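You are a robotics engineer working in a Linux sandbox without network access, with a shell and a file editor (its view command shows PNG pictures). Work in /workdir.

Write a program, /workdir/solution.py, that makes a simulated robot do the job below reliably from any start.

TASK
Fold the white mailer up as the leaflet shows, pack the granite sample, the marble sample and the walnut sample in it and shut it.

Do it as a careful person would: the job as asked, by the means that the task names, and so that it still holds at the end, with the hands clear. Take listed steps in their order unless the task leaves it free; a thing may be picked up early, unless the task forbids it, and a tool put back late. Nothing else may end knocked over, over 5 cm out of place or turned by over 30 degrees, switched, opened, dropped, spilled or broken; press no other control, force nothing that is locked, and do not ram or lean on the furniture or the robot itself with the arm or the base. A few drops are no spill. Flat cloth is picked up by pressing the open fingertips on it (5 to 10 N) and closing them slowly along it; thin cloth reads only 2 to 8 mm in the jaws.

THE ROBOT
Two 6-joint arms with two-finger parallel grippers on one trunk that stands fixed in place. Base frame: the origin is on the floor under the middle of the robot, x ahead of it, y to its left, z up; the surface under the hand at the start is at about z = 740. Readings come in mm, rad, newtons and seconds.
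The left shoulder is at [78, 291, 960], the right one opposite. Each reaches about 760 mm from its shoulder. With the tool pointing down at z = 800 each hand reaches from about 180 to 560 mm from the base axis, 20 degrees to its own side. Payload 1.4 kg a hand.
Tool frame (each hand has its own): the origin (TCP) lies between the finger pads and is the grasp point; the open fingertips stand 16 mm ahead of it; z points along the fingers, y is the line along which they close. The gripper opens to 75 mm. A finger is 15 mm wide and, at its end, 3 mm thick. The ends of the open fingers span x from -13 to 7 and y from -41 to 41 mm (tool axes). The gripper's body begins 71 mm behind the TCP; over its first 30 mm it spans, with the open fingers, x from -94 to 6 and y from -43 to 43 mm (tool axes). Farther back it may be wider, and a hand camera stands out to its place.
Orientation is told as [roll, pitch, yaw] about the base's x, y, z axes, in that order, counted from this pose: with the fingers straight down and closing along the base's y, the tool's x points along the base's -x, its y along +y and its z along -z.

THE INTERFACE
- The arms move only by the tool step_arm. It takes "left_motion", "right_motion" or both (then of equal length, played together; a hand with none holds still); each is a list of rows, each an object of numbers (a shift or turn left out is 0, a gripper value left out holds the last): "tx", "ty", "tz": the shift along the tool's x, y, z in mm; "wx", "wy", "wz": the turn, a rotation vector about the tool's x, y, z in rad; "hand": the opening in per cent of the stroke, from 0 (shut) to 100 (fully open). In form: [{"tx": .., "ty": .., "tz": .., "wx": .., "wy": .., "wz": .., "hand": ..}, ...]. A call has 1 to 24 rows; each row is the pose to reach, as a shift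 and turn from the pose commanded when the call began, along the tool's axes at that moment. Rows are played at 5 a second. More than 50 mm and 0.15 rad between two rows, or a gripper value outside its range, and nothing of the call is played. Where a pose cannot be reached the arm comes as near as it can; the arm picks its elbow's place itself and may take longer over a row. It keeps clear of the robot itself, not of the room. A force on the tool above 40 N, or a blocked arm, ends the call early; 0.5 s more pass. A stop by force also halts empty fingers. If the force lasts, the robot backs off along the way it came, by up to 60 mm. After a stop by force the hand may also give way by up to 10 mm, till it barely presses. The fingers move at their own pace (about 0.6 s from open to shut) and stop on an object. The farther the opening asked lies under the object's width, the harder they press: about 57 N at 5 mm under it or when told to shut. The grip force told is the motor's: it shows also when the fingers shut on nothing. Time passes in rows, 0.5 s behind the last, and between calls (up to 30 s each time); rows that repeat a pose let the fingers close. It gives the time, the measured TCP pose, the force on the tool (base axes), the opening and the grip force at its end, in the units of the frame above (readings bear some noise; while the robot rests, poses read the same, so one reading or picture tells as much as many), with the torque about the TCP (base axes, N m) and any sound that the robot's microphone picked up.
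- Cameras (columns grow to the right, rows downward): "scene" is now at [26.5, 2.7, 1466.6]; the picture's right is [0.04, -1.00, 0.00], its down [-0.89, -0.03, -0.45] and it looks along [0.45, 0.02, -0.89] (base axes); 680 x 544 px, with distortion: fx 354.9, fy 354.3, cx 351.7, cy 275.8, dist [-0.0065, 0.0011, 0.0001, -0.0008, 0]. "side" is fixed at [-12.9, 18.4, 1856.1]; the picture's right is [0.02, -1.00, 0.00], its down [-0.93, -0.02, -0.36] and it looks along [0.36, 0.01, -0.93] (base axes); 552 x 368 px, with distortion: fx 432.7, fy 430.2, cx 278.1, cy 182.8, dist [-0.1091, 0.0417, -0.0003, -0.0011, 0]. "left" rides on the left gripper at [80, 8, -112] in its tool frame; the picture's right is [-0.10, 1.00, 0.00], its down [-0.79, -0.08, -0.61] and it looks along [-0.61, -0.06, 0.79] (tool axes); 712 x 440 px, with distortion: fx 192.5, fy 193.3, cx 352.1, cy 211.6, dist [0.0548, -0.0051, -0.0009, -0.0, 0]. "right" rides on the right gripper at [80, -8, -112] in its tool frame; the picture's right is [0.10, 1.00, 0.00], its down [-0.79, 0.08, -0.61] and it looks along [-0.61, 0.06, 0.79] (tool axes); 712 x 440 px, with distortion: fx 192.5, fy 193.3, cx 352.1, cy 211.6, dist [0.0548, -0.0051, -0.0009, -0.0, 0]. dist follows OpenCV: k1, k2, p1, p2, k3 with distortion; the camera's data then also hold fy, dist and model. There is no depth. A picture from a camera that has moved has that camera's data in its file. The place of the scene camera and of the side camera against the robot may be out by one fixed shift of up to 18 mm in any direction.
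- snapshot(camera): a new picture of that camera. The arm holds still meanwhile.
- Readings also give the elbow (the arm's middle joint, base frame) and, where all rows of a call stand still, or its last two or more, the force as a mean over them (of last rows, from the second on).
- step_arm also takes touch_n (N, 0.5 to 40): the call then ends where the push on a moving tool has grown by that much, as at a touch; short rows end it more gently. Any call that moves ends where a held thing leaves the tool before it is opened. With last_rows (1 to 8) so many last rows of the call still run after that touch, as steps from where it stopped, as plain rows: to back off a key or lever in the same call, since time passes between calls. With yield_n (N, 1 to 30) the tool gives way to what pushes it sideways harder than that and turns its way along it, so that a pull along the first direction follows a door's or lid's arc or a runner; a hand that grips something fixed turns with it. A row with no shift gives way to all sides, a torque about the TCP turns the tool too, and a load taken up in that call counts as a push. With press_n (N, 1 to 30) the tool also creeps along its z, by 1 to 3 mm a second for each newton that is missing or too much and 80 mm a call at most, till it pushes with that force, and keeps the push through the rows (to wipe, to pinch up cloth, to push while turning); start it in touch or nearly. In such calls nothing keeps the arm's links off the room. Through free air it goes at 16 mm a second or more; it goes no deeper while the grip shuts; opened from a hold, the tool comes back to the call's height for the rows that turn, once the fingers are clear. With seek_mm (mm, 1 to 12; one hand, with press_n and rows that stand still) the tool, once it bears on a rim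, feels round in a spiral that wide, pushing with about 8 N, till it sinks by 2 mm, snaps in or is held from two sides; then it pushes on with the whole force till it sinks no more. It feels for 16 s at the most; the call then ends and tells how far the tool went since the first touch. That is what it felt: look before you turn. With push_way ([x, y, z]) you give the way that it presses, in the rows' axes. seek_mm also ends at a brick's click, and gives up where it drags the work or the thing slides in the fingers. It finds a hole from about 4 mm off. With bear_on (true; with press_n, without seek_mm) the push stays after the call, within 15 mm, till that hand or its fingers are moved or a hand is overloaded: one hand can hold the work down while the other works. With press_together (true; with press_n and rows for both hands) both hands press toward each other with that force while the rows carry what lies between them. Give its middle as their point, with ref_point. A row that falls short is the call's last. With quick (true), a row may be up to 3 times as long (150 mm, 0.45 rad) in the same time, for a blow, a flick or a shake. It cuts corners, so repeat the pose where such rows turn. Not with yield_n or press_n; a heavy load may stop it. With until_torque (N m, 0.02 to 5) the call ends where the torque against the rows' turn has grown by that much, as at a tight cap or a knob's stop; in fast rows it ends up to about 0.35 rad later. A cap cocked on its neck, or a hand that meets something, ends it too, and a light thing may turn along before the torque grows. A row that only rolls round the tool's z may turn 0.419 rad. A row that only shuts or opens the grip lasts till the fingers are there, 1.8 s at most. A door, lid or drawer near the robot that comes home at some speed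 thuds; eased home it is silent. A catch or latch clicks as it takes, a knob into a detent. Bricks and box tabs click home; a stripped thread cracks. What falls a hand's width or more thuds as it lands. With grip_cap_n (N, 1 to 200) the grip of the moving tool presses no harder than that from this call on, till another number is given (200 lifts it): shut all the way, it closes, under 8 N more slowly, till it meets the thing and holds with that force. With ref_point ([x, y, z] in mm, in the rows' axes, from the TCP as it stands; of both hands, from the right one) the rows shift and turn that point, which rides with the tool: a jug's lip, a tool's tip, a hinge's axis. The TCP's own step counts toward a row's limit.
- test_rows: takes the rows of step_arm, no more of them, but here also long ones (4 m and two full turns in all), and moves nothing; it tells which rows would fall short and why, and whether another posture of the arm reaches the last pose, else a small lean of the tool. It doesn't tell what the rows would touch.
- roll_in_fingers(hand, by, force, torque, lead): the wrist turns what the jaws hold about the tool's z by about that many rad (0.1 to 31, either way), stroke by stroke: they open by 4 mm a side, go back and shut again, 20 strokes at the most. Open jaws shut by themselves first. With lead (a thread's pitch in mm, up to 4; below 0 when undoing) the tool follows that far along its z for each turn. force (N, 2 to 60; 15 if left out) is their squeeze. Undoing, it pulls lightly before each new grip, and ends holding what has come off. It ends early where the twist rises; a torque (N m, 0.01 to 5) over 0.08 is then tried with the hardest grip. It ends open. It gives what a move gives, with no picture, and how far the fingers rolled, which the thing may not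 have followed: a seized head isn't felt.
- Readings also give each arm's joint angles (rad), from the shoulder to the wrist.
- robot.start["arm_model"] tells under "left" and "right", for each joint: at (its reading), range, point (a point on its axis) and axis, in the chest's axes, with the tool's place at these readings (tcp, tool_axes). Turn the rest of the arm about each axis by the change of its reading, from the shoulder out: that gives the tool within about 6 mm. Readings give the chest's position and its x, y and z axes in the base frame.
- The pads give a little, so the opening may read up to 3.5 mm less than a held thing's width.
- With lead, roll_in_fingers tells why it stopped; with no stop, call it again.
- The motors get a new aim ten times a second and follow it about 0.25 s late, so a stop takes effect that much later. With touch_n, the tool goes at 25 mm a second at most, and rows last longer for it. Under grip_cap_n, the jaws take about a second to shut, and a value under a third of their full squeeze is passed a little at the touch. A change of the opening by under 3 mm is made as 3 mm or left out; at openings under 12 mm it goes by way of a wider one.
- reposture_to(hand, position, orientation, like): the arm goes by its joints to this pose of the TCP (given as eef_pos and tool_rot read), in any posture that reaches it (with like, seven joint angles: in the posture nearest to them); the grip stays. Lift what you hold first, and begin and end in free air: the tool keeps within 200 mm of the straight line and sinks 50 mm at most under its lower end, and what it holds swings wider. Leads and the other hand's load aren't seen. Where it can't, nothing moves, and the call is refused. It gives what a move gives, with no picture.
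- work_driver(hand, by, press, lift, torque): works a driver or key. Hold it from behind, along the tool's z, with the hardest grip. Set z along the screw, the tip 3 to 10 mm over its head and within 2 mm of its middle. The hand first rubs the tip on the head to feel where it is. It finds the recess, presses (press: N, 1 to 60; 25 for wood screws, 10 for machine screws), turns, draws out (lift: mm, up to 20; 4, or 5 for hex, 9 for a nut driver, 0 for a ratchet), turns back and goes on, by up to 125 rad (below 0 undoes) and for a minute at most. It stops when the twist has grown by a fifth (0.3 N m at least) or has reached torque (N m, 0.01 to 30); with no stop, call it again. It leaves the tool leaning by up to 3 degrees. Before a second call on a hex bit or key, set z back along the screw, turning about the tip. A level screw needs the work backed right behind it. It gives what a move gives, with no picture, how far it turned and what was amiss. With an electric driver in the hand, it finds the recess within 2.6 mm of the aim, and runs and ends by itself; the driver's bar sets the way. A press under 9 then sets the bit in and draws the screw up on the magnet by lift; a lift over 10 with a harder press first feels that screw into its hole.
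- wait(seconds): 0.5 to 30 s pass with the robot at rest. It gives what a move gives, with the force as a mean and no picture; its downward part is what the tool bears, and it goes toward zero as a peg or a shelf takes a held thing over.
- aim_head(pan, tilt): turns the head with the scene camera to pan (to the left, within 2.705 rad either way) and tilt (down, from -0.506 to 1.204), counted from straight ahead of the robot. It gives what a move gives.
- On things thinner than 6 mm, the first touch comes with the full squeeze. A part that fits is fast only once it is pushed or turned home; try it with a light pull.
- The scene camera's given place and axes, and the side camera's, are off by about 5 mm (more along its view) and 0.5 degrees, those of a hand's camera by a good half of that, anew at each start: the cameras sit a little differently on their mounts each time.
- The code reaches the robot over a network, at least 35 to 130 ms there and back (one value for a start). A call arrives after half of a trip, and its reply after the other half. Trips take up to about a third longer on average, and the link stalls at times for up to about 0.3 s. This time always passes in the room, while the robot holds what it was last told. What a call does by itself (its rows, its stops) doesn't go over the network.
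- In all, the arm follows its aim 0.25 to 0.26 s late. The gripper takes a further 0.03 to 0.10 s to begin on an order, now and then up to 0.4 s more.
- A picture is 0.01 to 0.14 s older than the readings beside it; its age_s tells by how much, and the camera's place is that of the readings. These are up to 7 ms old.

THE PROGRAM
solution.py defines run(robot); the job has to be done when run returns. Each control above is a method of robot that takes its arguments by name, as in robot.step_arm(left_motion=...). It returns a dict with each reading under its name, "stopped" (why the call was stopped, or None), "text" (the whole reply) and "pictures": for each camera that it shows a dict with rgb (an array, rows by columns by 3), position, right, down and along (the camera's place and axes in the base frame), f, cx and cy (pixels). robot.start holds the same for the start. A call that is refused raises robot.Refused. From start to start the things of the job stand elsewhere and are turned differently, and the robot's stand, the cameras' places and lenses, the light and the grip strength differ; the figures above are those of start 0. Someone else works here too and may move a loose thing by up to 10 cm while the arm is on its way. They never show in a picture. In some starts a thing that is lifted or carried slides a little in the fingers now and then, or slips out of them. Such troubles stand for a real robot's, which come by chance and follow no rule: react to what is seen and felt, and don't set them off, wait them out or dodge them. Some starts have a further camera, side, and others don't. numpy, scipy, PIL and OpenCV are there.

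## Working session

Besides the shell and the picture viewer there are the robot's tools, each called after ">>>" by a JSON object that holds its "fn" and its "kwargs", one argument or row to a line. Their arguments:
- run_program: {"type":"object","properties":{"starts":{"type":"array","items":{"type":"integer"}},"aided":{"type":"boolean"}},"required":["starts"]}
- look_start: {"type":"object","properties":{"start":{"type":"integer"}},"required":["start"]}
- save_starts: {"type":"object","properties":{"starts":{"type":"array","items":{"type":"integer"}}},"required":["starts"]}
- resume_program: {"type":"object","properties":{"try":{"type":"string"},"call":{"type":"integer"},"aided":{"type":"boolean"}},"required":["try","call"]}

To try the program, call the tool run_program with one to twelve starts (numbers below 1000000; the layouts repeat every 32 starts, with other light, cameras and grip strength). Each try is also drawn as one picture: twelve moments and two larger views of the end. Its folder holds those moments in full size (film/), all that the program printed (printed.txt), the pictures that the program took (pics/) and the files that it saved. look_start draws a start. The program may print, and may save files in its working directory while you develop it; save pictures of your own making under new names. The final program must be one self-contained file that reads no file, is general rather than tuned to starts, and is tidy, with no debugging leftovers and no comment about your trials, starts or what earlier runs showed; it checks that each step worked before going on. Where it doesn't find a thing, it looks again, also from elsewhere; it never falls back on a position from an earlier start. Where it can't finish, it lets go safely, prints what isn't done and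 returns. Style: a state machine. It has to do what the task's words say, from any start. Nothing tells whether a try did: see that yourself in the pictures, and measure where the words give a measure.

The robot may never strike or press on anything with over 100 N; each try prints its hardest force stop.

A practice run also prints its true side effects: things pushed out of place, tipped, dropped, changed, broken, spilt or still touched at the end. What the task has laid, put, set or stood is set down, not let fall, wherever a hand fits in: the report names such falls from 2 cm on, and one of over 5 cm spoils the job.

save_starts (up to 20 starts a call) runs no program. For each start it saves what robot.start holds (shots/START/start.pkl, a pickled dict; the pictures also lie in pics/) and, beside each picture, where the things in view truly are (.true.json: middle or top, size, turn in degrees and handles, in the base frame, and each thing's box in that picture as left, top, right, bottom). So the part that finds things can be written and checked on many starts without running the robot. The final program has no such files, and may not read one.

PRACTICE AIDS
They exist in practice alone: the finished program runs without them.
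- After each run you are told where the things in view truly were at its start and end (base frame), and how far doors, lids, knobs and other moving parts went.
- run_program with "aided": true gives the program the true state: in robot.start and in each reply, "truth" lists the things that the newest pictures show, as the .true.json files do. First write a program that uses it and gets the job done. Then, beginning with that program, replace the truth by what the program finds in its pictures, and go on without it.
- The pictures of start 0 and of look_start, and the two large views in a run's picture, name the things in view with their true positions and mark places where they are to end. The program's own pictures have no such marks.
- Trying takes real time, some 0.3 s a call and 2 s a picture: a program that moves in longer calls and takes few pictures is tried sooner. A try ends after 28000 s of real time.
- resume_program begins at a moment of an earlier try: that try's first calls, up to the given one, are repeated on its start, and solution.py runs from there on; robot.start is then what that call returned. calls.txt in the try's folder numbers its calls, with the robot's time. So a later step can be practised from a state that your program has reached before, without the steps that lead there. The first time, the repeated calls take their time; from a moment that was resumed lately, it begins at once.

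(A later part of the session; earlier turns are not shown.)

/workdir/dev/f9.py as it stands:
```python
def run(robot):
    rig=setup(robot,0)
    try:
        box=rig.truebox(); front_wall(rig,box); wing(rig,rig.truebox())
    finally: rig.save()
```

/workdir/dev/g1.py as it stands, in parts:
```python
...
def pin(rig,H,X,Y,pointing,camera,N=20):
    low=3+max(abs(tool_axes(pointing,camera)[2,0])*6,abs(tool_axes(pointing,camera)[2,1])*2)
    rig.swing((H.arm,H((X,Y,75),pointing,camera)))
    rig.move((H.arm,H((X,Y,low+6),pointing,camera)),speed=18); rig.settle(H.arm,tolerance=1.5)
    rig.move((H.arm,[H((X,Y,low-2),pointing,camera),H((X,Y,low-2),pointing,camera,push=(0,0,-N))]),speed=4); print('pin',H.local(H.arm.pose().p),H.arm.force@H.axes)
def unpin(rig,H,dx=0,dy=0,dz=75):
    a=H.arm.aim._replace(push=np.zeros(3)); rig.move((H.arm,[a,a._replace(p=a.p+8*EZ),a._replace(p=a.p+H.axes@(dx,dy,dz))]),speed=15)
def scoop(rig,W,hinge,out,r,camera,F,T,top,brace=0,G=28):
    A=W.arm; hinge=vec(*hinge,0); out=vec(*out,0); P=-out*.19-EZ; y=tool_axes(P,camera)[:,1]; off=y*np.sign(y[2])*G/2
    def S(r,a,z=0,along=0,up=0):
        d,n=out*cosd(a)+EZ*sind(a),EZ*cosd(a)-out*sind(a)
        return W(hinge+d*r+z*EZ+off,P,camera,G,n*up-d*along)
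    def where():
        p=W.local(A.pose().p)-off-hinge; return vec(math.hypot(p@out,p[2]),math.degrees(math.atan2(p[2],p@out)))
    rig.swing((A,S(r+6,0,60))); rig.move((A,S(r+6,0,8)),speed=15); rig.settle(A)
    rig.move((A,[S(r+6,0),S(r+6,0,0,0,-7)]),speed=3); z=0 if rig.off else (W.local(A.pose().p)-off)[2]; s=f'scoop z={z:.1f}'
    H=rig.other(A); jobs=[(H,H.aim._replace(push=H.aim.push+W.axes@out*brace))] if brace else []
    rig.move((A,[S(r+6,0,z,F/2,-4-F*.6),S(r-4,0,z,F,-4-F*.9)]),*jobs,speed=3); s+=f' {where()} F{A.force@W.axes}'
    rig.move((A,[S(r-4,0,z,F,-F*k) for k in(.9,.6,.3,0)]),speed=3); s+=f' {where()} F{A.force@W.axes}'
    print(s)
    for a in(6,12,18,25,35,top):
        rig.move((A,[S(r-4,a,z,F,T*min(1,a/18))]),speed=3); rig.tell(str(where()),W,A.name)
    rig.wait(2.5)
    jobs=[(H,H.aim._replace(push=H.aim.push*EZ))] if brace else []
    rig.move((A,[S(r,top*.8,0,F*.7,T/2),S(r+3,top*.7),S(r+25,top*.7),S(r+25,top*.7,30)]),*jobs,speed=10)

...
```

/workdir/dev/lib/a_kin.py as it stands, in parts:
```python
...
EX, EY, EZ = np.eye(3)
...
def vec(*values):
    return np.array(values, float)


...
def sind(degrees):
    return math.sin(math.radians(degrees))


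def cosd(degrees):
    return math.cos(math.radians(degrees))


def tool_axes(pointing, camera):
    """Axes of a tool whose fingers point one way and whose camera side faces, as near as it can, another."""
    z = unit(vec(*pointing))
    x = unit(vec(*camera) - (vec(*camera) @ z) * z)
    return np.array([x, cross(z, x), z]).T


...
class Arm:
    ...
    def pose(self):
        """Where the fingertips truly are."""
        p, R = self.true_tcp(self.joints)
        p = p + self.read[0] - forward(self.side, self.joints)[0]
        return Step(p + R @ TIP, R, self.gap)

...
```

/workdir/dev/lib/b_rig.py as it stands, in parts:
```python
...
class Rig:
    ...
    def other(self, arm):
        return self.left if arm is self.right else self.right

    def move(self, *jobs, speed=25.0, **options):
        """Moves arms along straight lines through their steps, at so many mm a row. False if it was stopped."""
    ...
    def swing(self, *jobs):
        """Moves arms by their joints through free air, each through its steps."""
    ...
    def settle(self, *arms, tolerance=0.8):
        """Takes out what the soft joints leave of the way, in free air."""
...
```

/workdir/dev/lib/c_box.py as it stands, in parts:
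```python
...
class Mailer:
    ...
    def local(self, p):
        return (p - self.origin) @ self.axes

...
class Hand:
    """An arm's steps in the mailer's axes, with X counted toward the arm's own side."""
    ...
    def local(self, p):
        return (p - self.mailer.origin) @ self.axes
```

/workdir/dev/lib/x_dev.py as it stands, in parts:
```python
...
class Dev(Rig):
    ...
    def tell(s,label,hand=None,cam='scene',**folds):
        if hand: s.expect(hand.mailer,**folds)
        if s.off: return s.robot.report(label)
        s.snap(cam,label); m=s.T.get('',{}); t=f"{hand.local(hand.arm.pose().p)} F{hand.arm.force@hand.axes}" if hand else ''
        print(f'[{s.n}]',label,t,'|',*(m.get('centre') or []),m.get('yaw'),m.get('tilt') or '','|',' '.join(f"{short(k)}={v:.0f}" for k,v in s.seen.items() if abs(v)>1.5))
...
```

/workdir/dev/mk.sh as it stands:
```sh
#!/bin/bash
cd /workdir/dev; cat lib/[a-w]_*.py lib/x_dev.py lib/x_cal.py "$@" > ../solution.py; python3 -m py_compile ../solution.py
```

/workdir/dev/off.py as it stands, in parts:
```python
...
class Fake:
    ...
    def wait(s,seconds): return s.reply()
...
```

```bash
cd /workdir; python3 - <<'EOF'
s=open('dev/g1.py').read()
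s=s[:s.index("def scoop")]+'''
def brace(rig,W,force):
    H=rig.other(W.arm); return H,H.aim._replace(push=H.aim.push*EZ+W.axes@force)
def swinger(W,hinge,out,P,camera,G=0):
    hinge=vec(*hinge,0); out=vec(*out,0); y=tool_axes(P,camera)[:,1]; off=-y*np.sign(y@out)*G/2
    def S(r,a,z=0,along=0,up=0,side=0):
        d,n=out*cosd(a)+EZ*sind(a),EZ*cosd(a)-out*sind(a)
        return W(hinge+d*r-n*side+z*EZ+off,P,camera,G,n*up-d*along)
    def where():
        p=W.local(W.arm.pose().p)-off-hinge; return vec(math.hypot(p@out,p[2]),math.degrees(math.atan2(p[2],p@out)),p[2])
    return S,where
def engage(rig,W,S,where,r,F,out,low=0):
    A=W.arm
    rig.swing((A,S(r+6,0,60))); rig.move((A,S(r+6,0,8+low)),speed=15); rig.settle(A)
    rig.move((A,[S(r+6,0,low),S(r+6,0,low,0,-7)]),speed=3); z=low if rig.off else where()[2]; s=f'engage z={z:.1f}'
    rig.move((A,[S(r+6,0,z,F/2,-4-F*.6),S(r-4,0,z,F,-4-F*.9)]),brace(rig,W,vec(*out,0)*F*.55),speed=3); s+=f' {where()} F{A.force@W.axes}'
    rig.move((A,[S(r-4,0,z,F,-F*k) for k in(.9,.6,.3,0)]),speed=3); print(s,f' {where()} F{A.force@W.axes}')
    return z
def scoop(rig,W,hinge,out,r,camera,F,T,top):
    A=W.arm; S,where=swinger(W,hinge,out,-vec(*out,0)*.19-EZ,camera,28); z=engage(rig,W,S,where,r,F,out)
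    rig.move((A,[S(r-4,a,z,F,T*min(1,a/18)) for a in np.linspace(0,top,7)]),speed=3); rig.tell(str(where()),W,A.name)
    rig.wait(2.5)
    rig.move((A,[S(r-2,top*.6,0,F*.6,T/2),S(r+3,top*.5),S(r+15,top*.5),S(r+15,top*.5,50)]),brace(rig,W,vec(0,0,0)),speed=10)
def aside(rig,W,Y=-20): rig.swing((W.arm,W((230,Y,130),(-.3,0,-1),(.3,-1,0))))
def front_wall(rig,box):
    W,H=Hand(rig.right,box),Hand(rig.left,box); A=W.arm; t=lambda l,c='scene',**k:rig.tell(l,W,c,**k)
    pin(rig,H,-15,18,(-.6,-.2,-1),(1,0,0),24)
    scoop(rig,W,(32,-61.5),(0,-1),63.2,(1,0,0),13,4,23); t('raised',front=7)
    S,where=swinger(W,(80,-61.5),(0,-1),(-.3,.25,-1),(1,0,0),28); z=engage(rig,W,S,where,62,7,(0,-1),2)
    rig.move((A,[S(59,a,z,7,5*min(1,a/15)) for a in(0,5,10,15,22,30)]),speed=4); t('30',front=35)
    rig.move((A,[S(58,45,2,5,5),S(56,60,2,2,4.5),S(53,75,2,0,4,2),S(50,90,2,0,4,2)]),speed=6); t('90',front=90)
    rig.move((A,[S(50,a,2,0,4,2) for a in(105,120,138)]),brace(rig,W,vec(0,-1,0)),speed=6); t('138',front=138); rig.wait(5); t('138')
    rig.move((A,[S(50,a,2,0,0,2) for a in(120,100,78)]+[S(70,78),S(100,80)]),speed=12); t('free',front=80)
    aside(rig,W); unpin(rig,H,20,0,90)
def back_wall(rig,box):
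    W,H=Hand(rig.right,box),Hand(rig.left,box); A=W.arm; t=lambda l,c='scene',**k:rig.tell(l,W,c,**k)
    pin(rig,H,45,185,(-.3,.3,-1),(1,-.7,0),20)
    scoop(rig,W,(97,195),(1,0),55,(0,-1,0),8,3,40); t('raised',right_wing=14)
    P,C=(-1,.15,-.62),(0,-1,0); Y=195
    rig.move((A,[W((175,Y,40),P,C),W((160,Y,6),P,C)]),speed=12); rig.settle(A)
    rig.move((A,[W((145,Y,4),P,C),W((135,Y,4),P,C,push=(-3,0,0)),W((120,Y,6),P,C,push=(-3,0,0))]),speed=4); t('wedged',right_wing=45)
    unpin(rig,H,0,0,90); pin(rig,H,0,5,(-.55,.2,-1),(1,0,0),20)
    def arc(X,r,a,N=3,side=3): return W((X,61.5+r*cosd(a)+side*sind(a),1.5+r*sind(a)-side*cosd(a)),P,C,0,(0,-N*sind(a),N*cosd(a)))
    rig.move((A,[arc(118,133,6),arc(114,132,15),arc(110,130,30)]),speed=5); t('30',back=25,right_wing=40)
    rig.move((A,[arc(105,128,45),arc(98,125,60),arc(92,122,75,2.5,5),arc(88,120,90,2.5,8),arc(88,120,105,2.5,8)]),speed=8); t('100',back=98,lid=7,right_wing=22)
    rig.wait(2); rig.move((A,[arc(88,120,a,0,8) for a in(90,75,55)]+[arc(200,120,55,0,8)]),speed=12); t('free',back=55,lid=1)
    aside(rig,W); unpin(rig,H,20,0,100)
'''
open('dev/g1.py','w').write(s)
EOF
sed -i 's/wing(rig,rig/back_wall(rig,rig/' dev/f9.py; dev/mk.sh g1.py f9.py;  python3 dev/off.py 385 0 -90 | grep -v engage
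```

```text
pin [ 13.   14.2 -22. ] [0. 0. 0.]
[38.3 77.1 37.4] [[0.35, -0.29, -0.89], [-0.0, 0.33, -0.94]] hands=15 l.finger~floor
raised [[0.37, -0.17, -0.91], [0.03, 0.14, -0.99]] l.finger~floor
30 [[0.36, -0.24, -0.9], [-0.28, 0.32, -0.91]] l.finger~floor
90 [[0.36, -0.24, -0.9], [-0.28, 0.25, -0.93]] hands=17 l.finger~floor
138 [[0.37, -0.19, -0.91], [-0.27, 0.21, -0.94]] hands=6 l.finger~floor
138 [[0.37, -0.19, -0.91], [-0.27, 0.21, -0.94]] l.finger~floor
free [[0.37, -0.19, -0.91], [-0.27, 0.18, -0.95]] hands=3 l.finger~floor
pin [ 60.6 154.  -25.6] [0. 0. 0.]
[38.7 71.1 36.6] [[0.26, 0.15, -0.95], [-0.37, 0.18, -0.91]] l.finger~lid
raised [[0.2, 0.15, -0.97], [-0.28, 0.24, -0.93]] l.finger~lid
wedged [[0.2, 0.15, -0.97], [-0.87, 0.12, -0.48]] r table=10 l.finger~lid
pin [ 31.9 -27.6 -21. ] [0. 0. 0.]
30 [[0.34, 0.06, -0.94], [-0.87, 0.08, -0.49]] r table=14 l.finger~floor l.body~front r.finger~rw
100 [[0.34, 0.06, -0.94], [-0.85, 0.07, -0.52]] l.finger~floor l.body~front r.finger~rw
free [[0.34, 0.06, -0.94], [-0.86, 0.1, -0.51]] l.finger~floor l.body~front
rows 426
```

```bash
cd /workdir; ls dev dev/lib; wc -l dev/lib/*.py dev/*.py
```

```text
dev:
base0.py
cal_off.py
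exp_base.py
f1.py
f2.py
f3.py
f4.py
f5.py
f6.py
f7.py
f8.py
f9.py
fing.py
fit0.py
fit1.py
fit2.py
fits0.pkl
g0.py
g1.py
ik0.py
kin0.py
lib
mk.sh
off.py
old
show.py
stiff.py
tab.py
vis0.py

dev/lib:
a_kin.py
b_rig.py
c_box.py
x_cal.py
x_dev.py
  200 dev/lib/a_kin.py
  106 dev/lib/b_rig.py
   80 dev/lib/c_box.py
    1 dev/lib/x_cal.py
   46 dev/lib/x_dev.py
   28 dev/base0.py
   24 dev/cal_off.py
   59 dev/exp_base.py
   38 dev/f1.py
   38 dev/f2.py
   26 dev/f3.py
   37 dev/f4.py
   31 dev/f5.py
   25 dev/f6.py
   20 dev/f7.py
   18 dev/f8.py
    5 dev/f9.py
   24 dev/fing.py
   75 dev/fit0.py
   30 dev/fit1.py
   34 dev/fit2.py
   16 dev/g0.py
   56 dev/g1.py
   37 dev/ik0.py
   20 dev/kin0.py
   66 dev/off.py
   16 dev/show.py
   18 dev/stiff.py
   10 dev/tab.py
   16 dev/vis0.py
 1200 total
```

```bash
cd /workdir; cat dev/lib/a_kin.py dev/lib/b_rig.py dev/lib/c_box.py
```

```text
import math
from collections import namedtuple

import cv2
import numpy as np
from scipy.ndimage import map_coordinates
from scipy.spatial.transform import Rotation

# ---------------------------------------------------------------- geometry

TABLE = 740.0
EX, EY, EZ = np.eye(3)
DOWN = np.diag([-1.0, 1.0, -1.0])


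def vec(*values):
    return np.array(values, float)


def unit(v):
    return v / (np.linalg.norm(v) + 1e-12)


def cross(a, b):
    return np.array([a[1] * b[2] - a[2] * b[1], a[2] * b[0] - a[0] * b[2], a[0] * b[1] - a[1] * b[0]])


def rot(v):
    """Rotation matrix of a rotation vector."""
    return cv2.Rodrigues(np.asarray(v, float))[0]


def rotvec(R):
    return Rotation.from_matrix(R).as_rotvec()


def turn(axis, degrees):
    return rot(axis * math.radians(degrees))


def wrap(degrees):
    return (degrees + 180.0) % 360.0 - 180.0


def sind(degrees):
    return math.sin(math.radians(degrees))


def cosd(degrees):
    return math.cos(math.radians(degrees))


def tool_axes(pointing, camera):
    """Axes of a tool whose fingers point one way and whose camera side faces, as near as it can, another."""
    z = unit(vec(*pointing))
    x = unit(vec(*camera) - (vec(*camera) @ z) * z)
    return np.array([x, cross(z, x), z]).T


# A fingertip pose, with the opening (mm) and the force (N) that the fingertips are to exert there.
Step = namedtuple("Step", "p R grip push", defaults=(0.0, np.zeros(3)))


def blend(a, b, t):
    """The step a fraction t of the way from step a to step b."""
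    return Step(a.p + (b.p - a.p) * t, a.R @ rot(rotvec(a.R.T @ b.R) * t), a.grip + (b.grip - a.grip) * t,
                a.push + (b.push - a.push) * t)


# ---------------------------------------------------------------- arms

JOINT_LOW = vec(-2.583, -1.536, 0.035, -1.536, 0.035, -2.059)
JOINT_HIGH = vec(3.019, 2.059, 3.054, 1.536, 3.107, 2.059)
JOINT_ZERO = vec(0, 0, math.pi / 2, 0, math.pi / 2, 0)
JOINT_POINTS = vec([60, 300, 919], [80, 300, 960], [80, 300, 1224], [325, 300, 1284], [399, 300, 1284],
                   [399, 300, 1284])
LINK_MASSES = vec(0.1, 1.47, 0.98, 0.47, 0.4, 0.75)
STIFFNESS = vec(240, 330, 220, 15, 13.5, 10)
TIP = vec(0.0, 0.0, 16.0)

# Spread of the calibration terms: joint offsets, sag, play, base shift and tilt, camera mount.
ARM_SPREAD = np.concatenate([[0.015, 0.02, 0.025, 0.04, 0.03, 0.05], [1e-6, 0.001, 0.001, 0.008, 0.008, 0.01],
                             [1e-6, 0.002, 0.002, 0.003, 0.002, 0.002], [10, 10, 5], [0.008] * 3,
                             [3, 3, 3], [0.006] * 3])


def forward(side, q):
    """TCP place and axes, and the joints' points and axes, at joint angles q."""
    axes = vec([0, 0, -side], [0, 1, 0], [0, 1, 0], [0, 1, 0], [0, 0, side], [-side, 0, 0])
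    R, t, points, turned = np.eye(3), np.zeros(3), [], []
    for axis, point, angle in zip(axes, JOINT_POINTS * [1, side, 1], q - JOINT_ZERO):
        points.append(R @ point + t)
        turned.append(R @ axis)
        step = rot(axis * angle)
        t = R @ (point - step @ point) + t
        R = R @ step
    tool = R @ vec([0, 0, 1], [0, 1, 0], [-1, 0, 0])
    return R @ vec(565.3, 300 * side, 1240) + t, tool, np.array(points), np.array(turned)


def inverse(side, p, R):
    """Joint angles that put the TCP at p with axes R, or None."""
    wrist = p - 166.3 * R[:, 2] - 44 * R[:, 0] - vec(60, 300 * side, 960)
    swing = math.atan2(wrist[1], wrist[0])
    out = vec(math.cos(swing), math.sin(swing), 0)
    normal = vec(-out[1], out[0], 0)
    lean = float(np.clip(R[:, 2] @ normal, -1, 1))
    link = unit(R[:, 2] - lean * normal)
    wrist = wrist - 74 * link
    r, h = wrist @ out - 20, wrist[2]
    upper, lower, crank = 264.0, math.hypot(245, 60), math.atan2(60, 245)
    cosine = (r * r + h * h - upper ** 2 - lower ** 2) / (2 * upper * lower)
    if abs(cosine) > 1:
        return None
    bend = math.acos(cosine)
    rise = math.atan2(h, r) + math.atan2(lower * math.sin(bend), upper + lower * cosine)
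    pitch = (rise - bend - crank - math.atan2(link[2], link @ out) + math.pi) % (2 * math.pi) - math.pi
    x0 = cross(normal, link)
    roll = math.atan2(R[:, 0] @ cross(R[:, 2], x0), R[:, 0] @ x0)
    return vec(-side * swing, math.pi / 2 - rise, bend + crank, pitch, math.pi / 2 + side * math.asin(lean),
               -side * roll)


def joint_room(q):
    """How far (rad) the nearest joint is from its limit."""
    return -1.0 if q is None else float(min((q - JOINT_LOW).min(), (JOINT_HIGH - q).min()))


def gravity_torques(side, q):
    p, R, points, axes = forward(side, q)
    centres = np.array([points[0], (points[1] + points[2]) / 2, (points[2] + points[3]) / 2,
                        (points[3] + points[4]) / 2, points[4] + 20 * R[:, 2], p + R @ vec(-35, 0, -90)])
    mass = np.cumsum(LINK_MASSES[::-1])[::-1]
    lever = np.cumsum((centres * LINK_MASSES[:, None])[::-1], 0)[::-1] - points * mass[:, None]
    return 9.81e-3 * (lever[:, 0] * axes[:, 1] - lever[:, 1] * axes[:, 0])


class Arm:
    """One arm: its calibration, its commanded pose and its last readings. Poses are those of the fingertips."""

    def __init__(self, name):
        self.name = name
        self.side = 1 if name == "left" else -1
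        self.base = vec(60, 300 * self.side, TABLE)
        self.terms = np.zeros(len(ARM_SPREAD))
        self.trim = np.zeros(3)
        self.command = self.read = self.joints = self.force = self.gap = self.aim = None

    def take(self, reply):
        angles = Rotation.from_euler("xyz", reply[self.name + "_tool_rot"])
        self.read = vec(*reply[self.name + "_eef_pos"]), angles.as_matrix() @ DOWN
        self.joints = np.delete(vec(*reply[self.name + "_joint angles"]), 2)
        self.force = vec(*reply[self.name + "_contact_force"])
        self.gap = reply[self.name + "_finger_gap"]

    def true_tcp(self, q, terms=None):
        c = self.terms if terms is None else terms
        torque = gravity_torques(self.side, q)
        p, R, points, _ = forward(self.side, q + c[:6] + c[6:12] * torque + c[12:18] * np.tanh(torque / 0.05))
        tilt = rot(c[21:24])
        return points[0] + tilt @ (p - points[0]) + c[18:21], tilt @ R

    def pose(self):
        """Where the fingertips truly are."""
        p, R = self.true_tcp(self.joints)
        p = p + self.read[0] - forward(self.side, self.joints)[0]
        return Step(p + R @ TIP, R, self.gap)

    def solve(self, step):
        """The joint angles to command for a step, or None."""
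        goal = step.p - step.R @ TIP
        p, R = goal, step.R
        q = inverse(self.side, p, R)
        for _ in range(2):
            if q is None:
                return None
            at, turned = self.true_tcp(q)
            p, R = p + goal - at, step.R @ turned.T @ R
            q = inverse(self.side, p, R)
        if q is not None and step.push.any():
            _, _, points, axes = forward(self.side, q)
            q = q + np.cross(axes, step.p - points) @ step.push / 1000 / STIFFNESS
        return q

    def reaches(self, step, margin=0.06):
        q = self.solve(step)
        return joint_room(q) > margin and q[2] > 0.55

    def leaned(self, step):
        """The step, with the fingers leaning outward as far as the reach calls for."""
        axis = cross(unit((step.p - self.base) * [1, 1, 0]), EZ)
        for degrees in range(0, 46, 3):
            tried = step._replace(R=turn(axis, degrees) @ step.R)
            if self.reaches(tried):
                return tried
        return step

    def resync(self):
        grip = self.gap if self.aim is None else self.aim.grip
        self.command, self.aim, self.trim = self.read, self.pose()._replace(grip=grip), np.zeros(3)


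# ---------------------------------------------------------------- motion

class Trouble(Exception):
    """A step of the job did not work."""


class Rig:
    """Both arms, moved through true fingertip poses."""

    def __init__(self, robot):
        self.robot = robot
        self.left, self.right = self.arms = Arm("left"), Arm("right")
        self.take(robot.start)
        for arm in self.arms:
            arm.resync()

    def take(self, reply):
        self.reply = reply
        for arm in self.arms:
            arm.take(reply)

    def other(self, arm):
        return self.left if arm is self.right else self.right

    def move(self, *jobs, speed=25.0, **options):
        """Moves arms along straight lines through their steps, at so many mm a row. False if it was stopped."""
        plans = []
        for arm, way in jobs:
            at, steps = arm.aim, []
            for step in way if isinstance(way, list) else [way]:
                count = max(np.linalg.norm(step.p - at.p) / speed, np.linalg.norm(rotvec(at.R.T @ step.R)) / 0.11,
                            np.linalg.norm(step.push - at.push) / 5, 1)
                count = math.ceil(count - 1e-6)
                steps += [blend(at, step, i / count) for i in range(1, count + 1)]
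                at = step
            plans.append((arm, [(step, arm.solve(step._replace(p=step.p + arm.trim))) for step in steps]))
        return self.play(plans, options)

    def swing(self, *jobs):
        """Moves arms by their joints through free air, each through its steps."""
        plans = []
        for arm, way in jobs:
            arm.trim = np.zeros(3)
            at, rows = inverse(arm.side, *arm.command), []
            at = arm.joints if at is None else at
            for step in way if isinstance(way, list) else [way]:
                q = arm.solve(step)
                if q is None:
                    raise Trouble(f"the {arm.name} hand can't reach {step.p.round()}")
                count = math.ceil(max(np.abs(q - at)[:3].sum() / 0.1, np.abs(q - at).sum() / 0.2, 1))
                rows += [(step, at + (q - at) * i / count) for i in range(1, count + 1)]
                at = q
            plans.append((arm, rows))
        return self.play(plans, {})

    def play(self, plans, options):
        plans = [(arm, self.spaced(arm, rows)) for arm, rows in plans]
        length = max(len(rows) for _, rows in plans)
        plans = [(arm, rows + rows[-1:] * (length - len(rows))) for arm, rows in plans]
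        for first in range(0, length, 24):
            motion = {}
            for arm, rows in plans:
                p0, R0 = arm.command
                motion[arm.name + "_motion"] = [
                    dict(zip(("tx", "ty", "tz", "wx", "wy", "wz", "hand"),
                             map(float, (*R0.T @ (p - p0), *rotvec(R0.T @ R), np.clip(step.grip / 0.75, 0, 100)))))
                    for step, p, R in rows[first:first + 24]]
            self.take(self.robot.step_arm(**motion, **options))
            halted = self.reply["stopped"] or "short" in self.reply["text"]
            for arm, rows in plans:
                step, p, R = rows[first:first + 24][-1]
                arm.aim, arm.command = step, (p, R)
                if halted:
                    arm.resync()
            if halted:
                return False
        return True

    @staticmethod
    def spaced(arm, rows):
        """TCP poses for the rows' joint angles, with more rows put in where one would be too long."""
        out, at = [], Step(*arm.command)
        for step, q in rows:
            if joint_room(q) < 0.004:
                raise Trouble(f"the {arm.name} hand can't reach {step.p.round()}")
            to = Step(*forward(arm.side, q)[:2])
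            count = math.ceil(max(np.linalg.norm(to.p - at.p) / 45, np.linalg.norm(rotvec(at.R.T @ to.R)) / 0.14, 0.5))
            out += [(step, *blend(at, to, i / count)[:2]) for i in range(1, count + 1)]
            at = to
        return out

    def settle(self, *arms, tolerance=0.8):
        """Takes out what the soft joints leave of the way, in free air."""
        for _ in range(3):
            errors = [(arm, arm.aim.p - arm.pose().p) for arm in arms]
            errors = [(arm, error) for arm, error in errors if np.linalg.norm(error) > tolerance]
            if not errors:
                return
            for arm, error in errors:
                arm.trim = np.clip(arm.trim + 0.9 * error, -8, 8)
            self.move(*[(arm, arm.aim) for arm, _ in errors])

    def wait(self, seconds):
        self.take(self.robot.wait(seconds=seconds))


# ---------------------------------------------------------------- the mailer

# The mailer's own axes: X along the front wall to the right, Y toward the lid, Z up; the origin is under the floor's
# middle. A panel is (parent, a point of its crease, the way it extends from there, its outline), all of the flat blank.
def mirrored(points, sx=-1, sy=1):
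    return [(x * sx, y * sy) for x, y in points]


def both_halves(half):
    return half + mirrored(half)[::-1]


EAR = [(105, 63.5), (108, 63.5), (160, 65), (163.7, 69), (163.7, 106.8), (138.7, 120.6), (105, 123)]
WING = [(97, 127.4), (100.1, 127.6), (114.5, 132.2), (129.2, 144.4), (142, 161.3), (152, 178.4), (152.1, 219.1),
        (97, 238.4)]
PANELS = {
    "floor": (None, (0, 0), (0, 1), both_halves([(108.3, -61.5), (108.3, 61.5)])),
    "front": ("floor", (0, -61.5), (0, -1), both_halves([(105, -61.5), (105, -124.7), (10, -124.8), (7, -118), (2, -115)])),
    "back": ("floor", (0, 61.5), (0, 1), both_halves([(105, 61.5), (105, 124.5)])),
    "lid": ("back", (0, 124.5), (0, 1), both_halves([(98.5, 124.5), (98.5, 244.3)])),
    "tuck": ("lid", (0, 244.3), (0, 1), both_halves([(93, 244.3), (93, 284.8), (86.7, 295.7), (75.5, 301.9)])),
}
for sx, end in ((-1, "left "), (1, "right ")):
    PANELS.update({
        end + "front ear": ("front", (105 * sx, 0), (sx, 0), mirrored(EAR, sx, -1)),
        end + "back ear": ("back", (105 * sx, 0), (sx, 0), mirrored(EAR, sx)),
        end + "wing": ("lid", (97 * sx, 0), (sx, 0), mirrored(WING, sx)),
        end + "outer": ("floor", (108.3 * sx, 0), (sx, 0),
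                        mirrored([(108.3, -62), (171.3, -63), (171.3, 63), (108.3, 62)], sx)),
        end + "top": (end + "outer", (171.3 * sx, 0), (sx, 0),
                      mirrored([(171.3, -61), (178, -59.1), (178, 59.1), (171.3, 61)], sx)),
        end + "inner": (end + "top", (178 * sx, 0), (sx, 0),
                        mirrored([(178, -59.1), (241.3, -56), (241.3, 56), (178, 59.1)], sx)),
    })


class Mailer:
    """Where the mailer lies and how far each crease is folded (degrees)."""

    def __init__(self, x, y, yaw, folds=()):
        self.origin, self.yaw, self.axes = vec(x, y, TABLE), yaw, turn(EZ, yaw)
        self.folds = {name: 0.0 for name in PANELS} | dict(folds)

    def at(self, X, Y, Z):
        return self.origin + self.axes @ vec(X, Y, Z)

    def local(self, p):
        return (p - self.origin) @ self.axes

    def placing(self, name, folds=None):
        """Rotation and shift that take a panel's points from the flat blank to the mailer as it is folded."""
        parent, crease, way, _ = PANELS[name]
        if parent is None:
            return np.eye(3), np.zeros(3)
        R, t = self.placing(parent, folds)
        angle = (folds or {}).get(name, self.folds[name])
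        fold, pivot = turn(vec(way[1], -way[0], 0), angle), vec(*crease, 1.5)
        return R @ fold, R @ (pivot - fold @ pivot) + t

    def points(self, name, flat, folds=None):
        """Base-frame places of points (X, Y, Z of the flat blank) on a panel."""
        R, t = self.placing(name, folds)
        return (np.asarray(flat, float) @ R.T + t) @ self.axes.T + self.origin


class Hand:
    """An arm's steps in the mailer's axes, with X counted toward the arm's own side."""

    def __init__(self, arm, mailer):
        self.arm, self.mailer, self.end = arm, mailer, arm.name + " "
        self.axes = mailer.axes * [-arm.side, 1, 1]

    def __call__(self, place, pointing, camera, grip=0.0, push=(0, 0, 0)):
        R = tool_axes(self.axes @ pointing, self.axes @ camera)
        return self.arm.leaned(Step(self.mailer.origin + self.axes @ place, R, grip, self.axes @ push))

    def local(self, p):
        return (p - self.mailer.origin) @ self.axes
```

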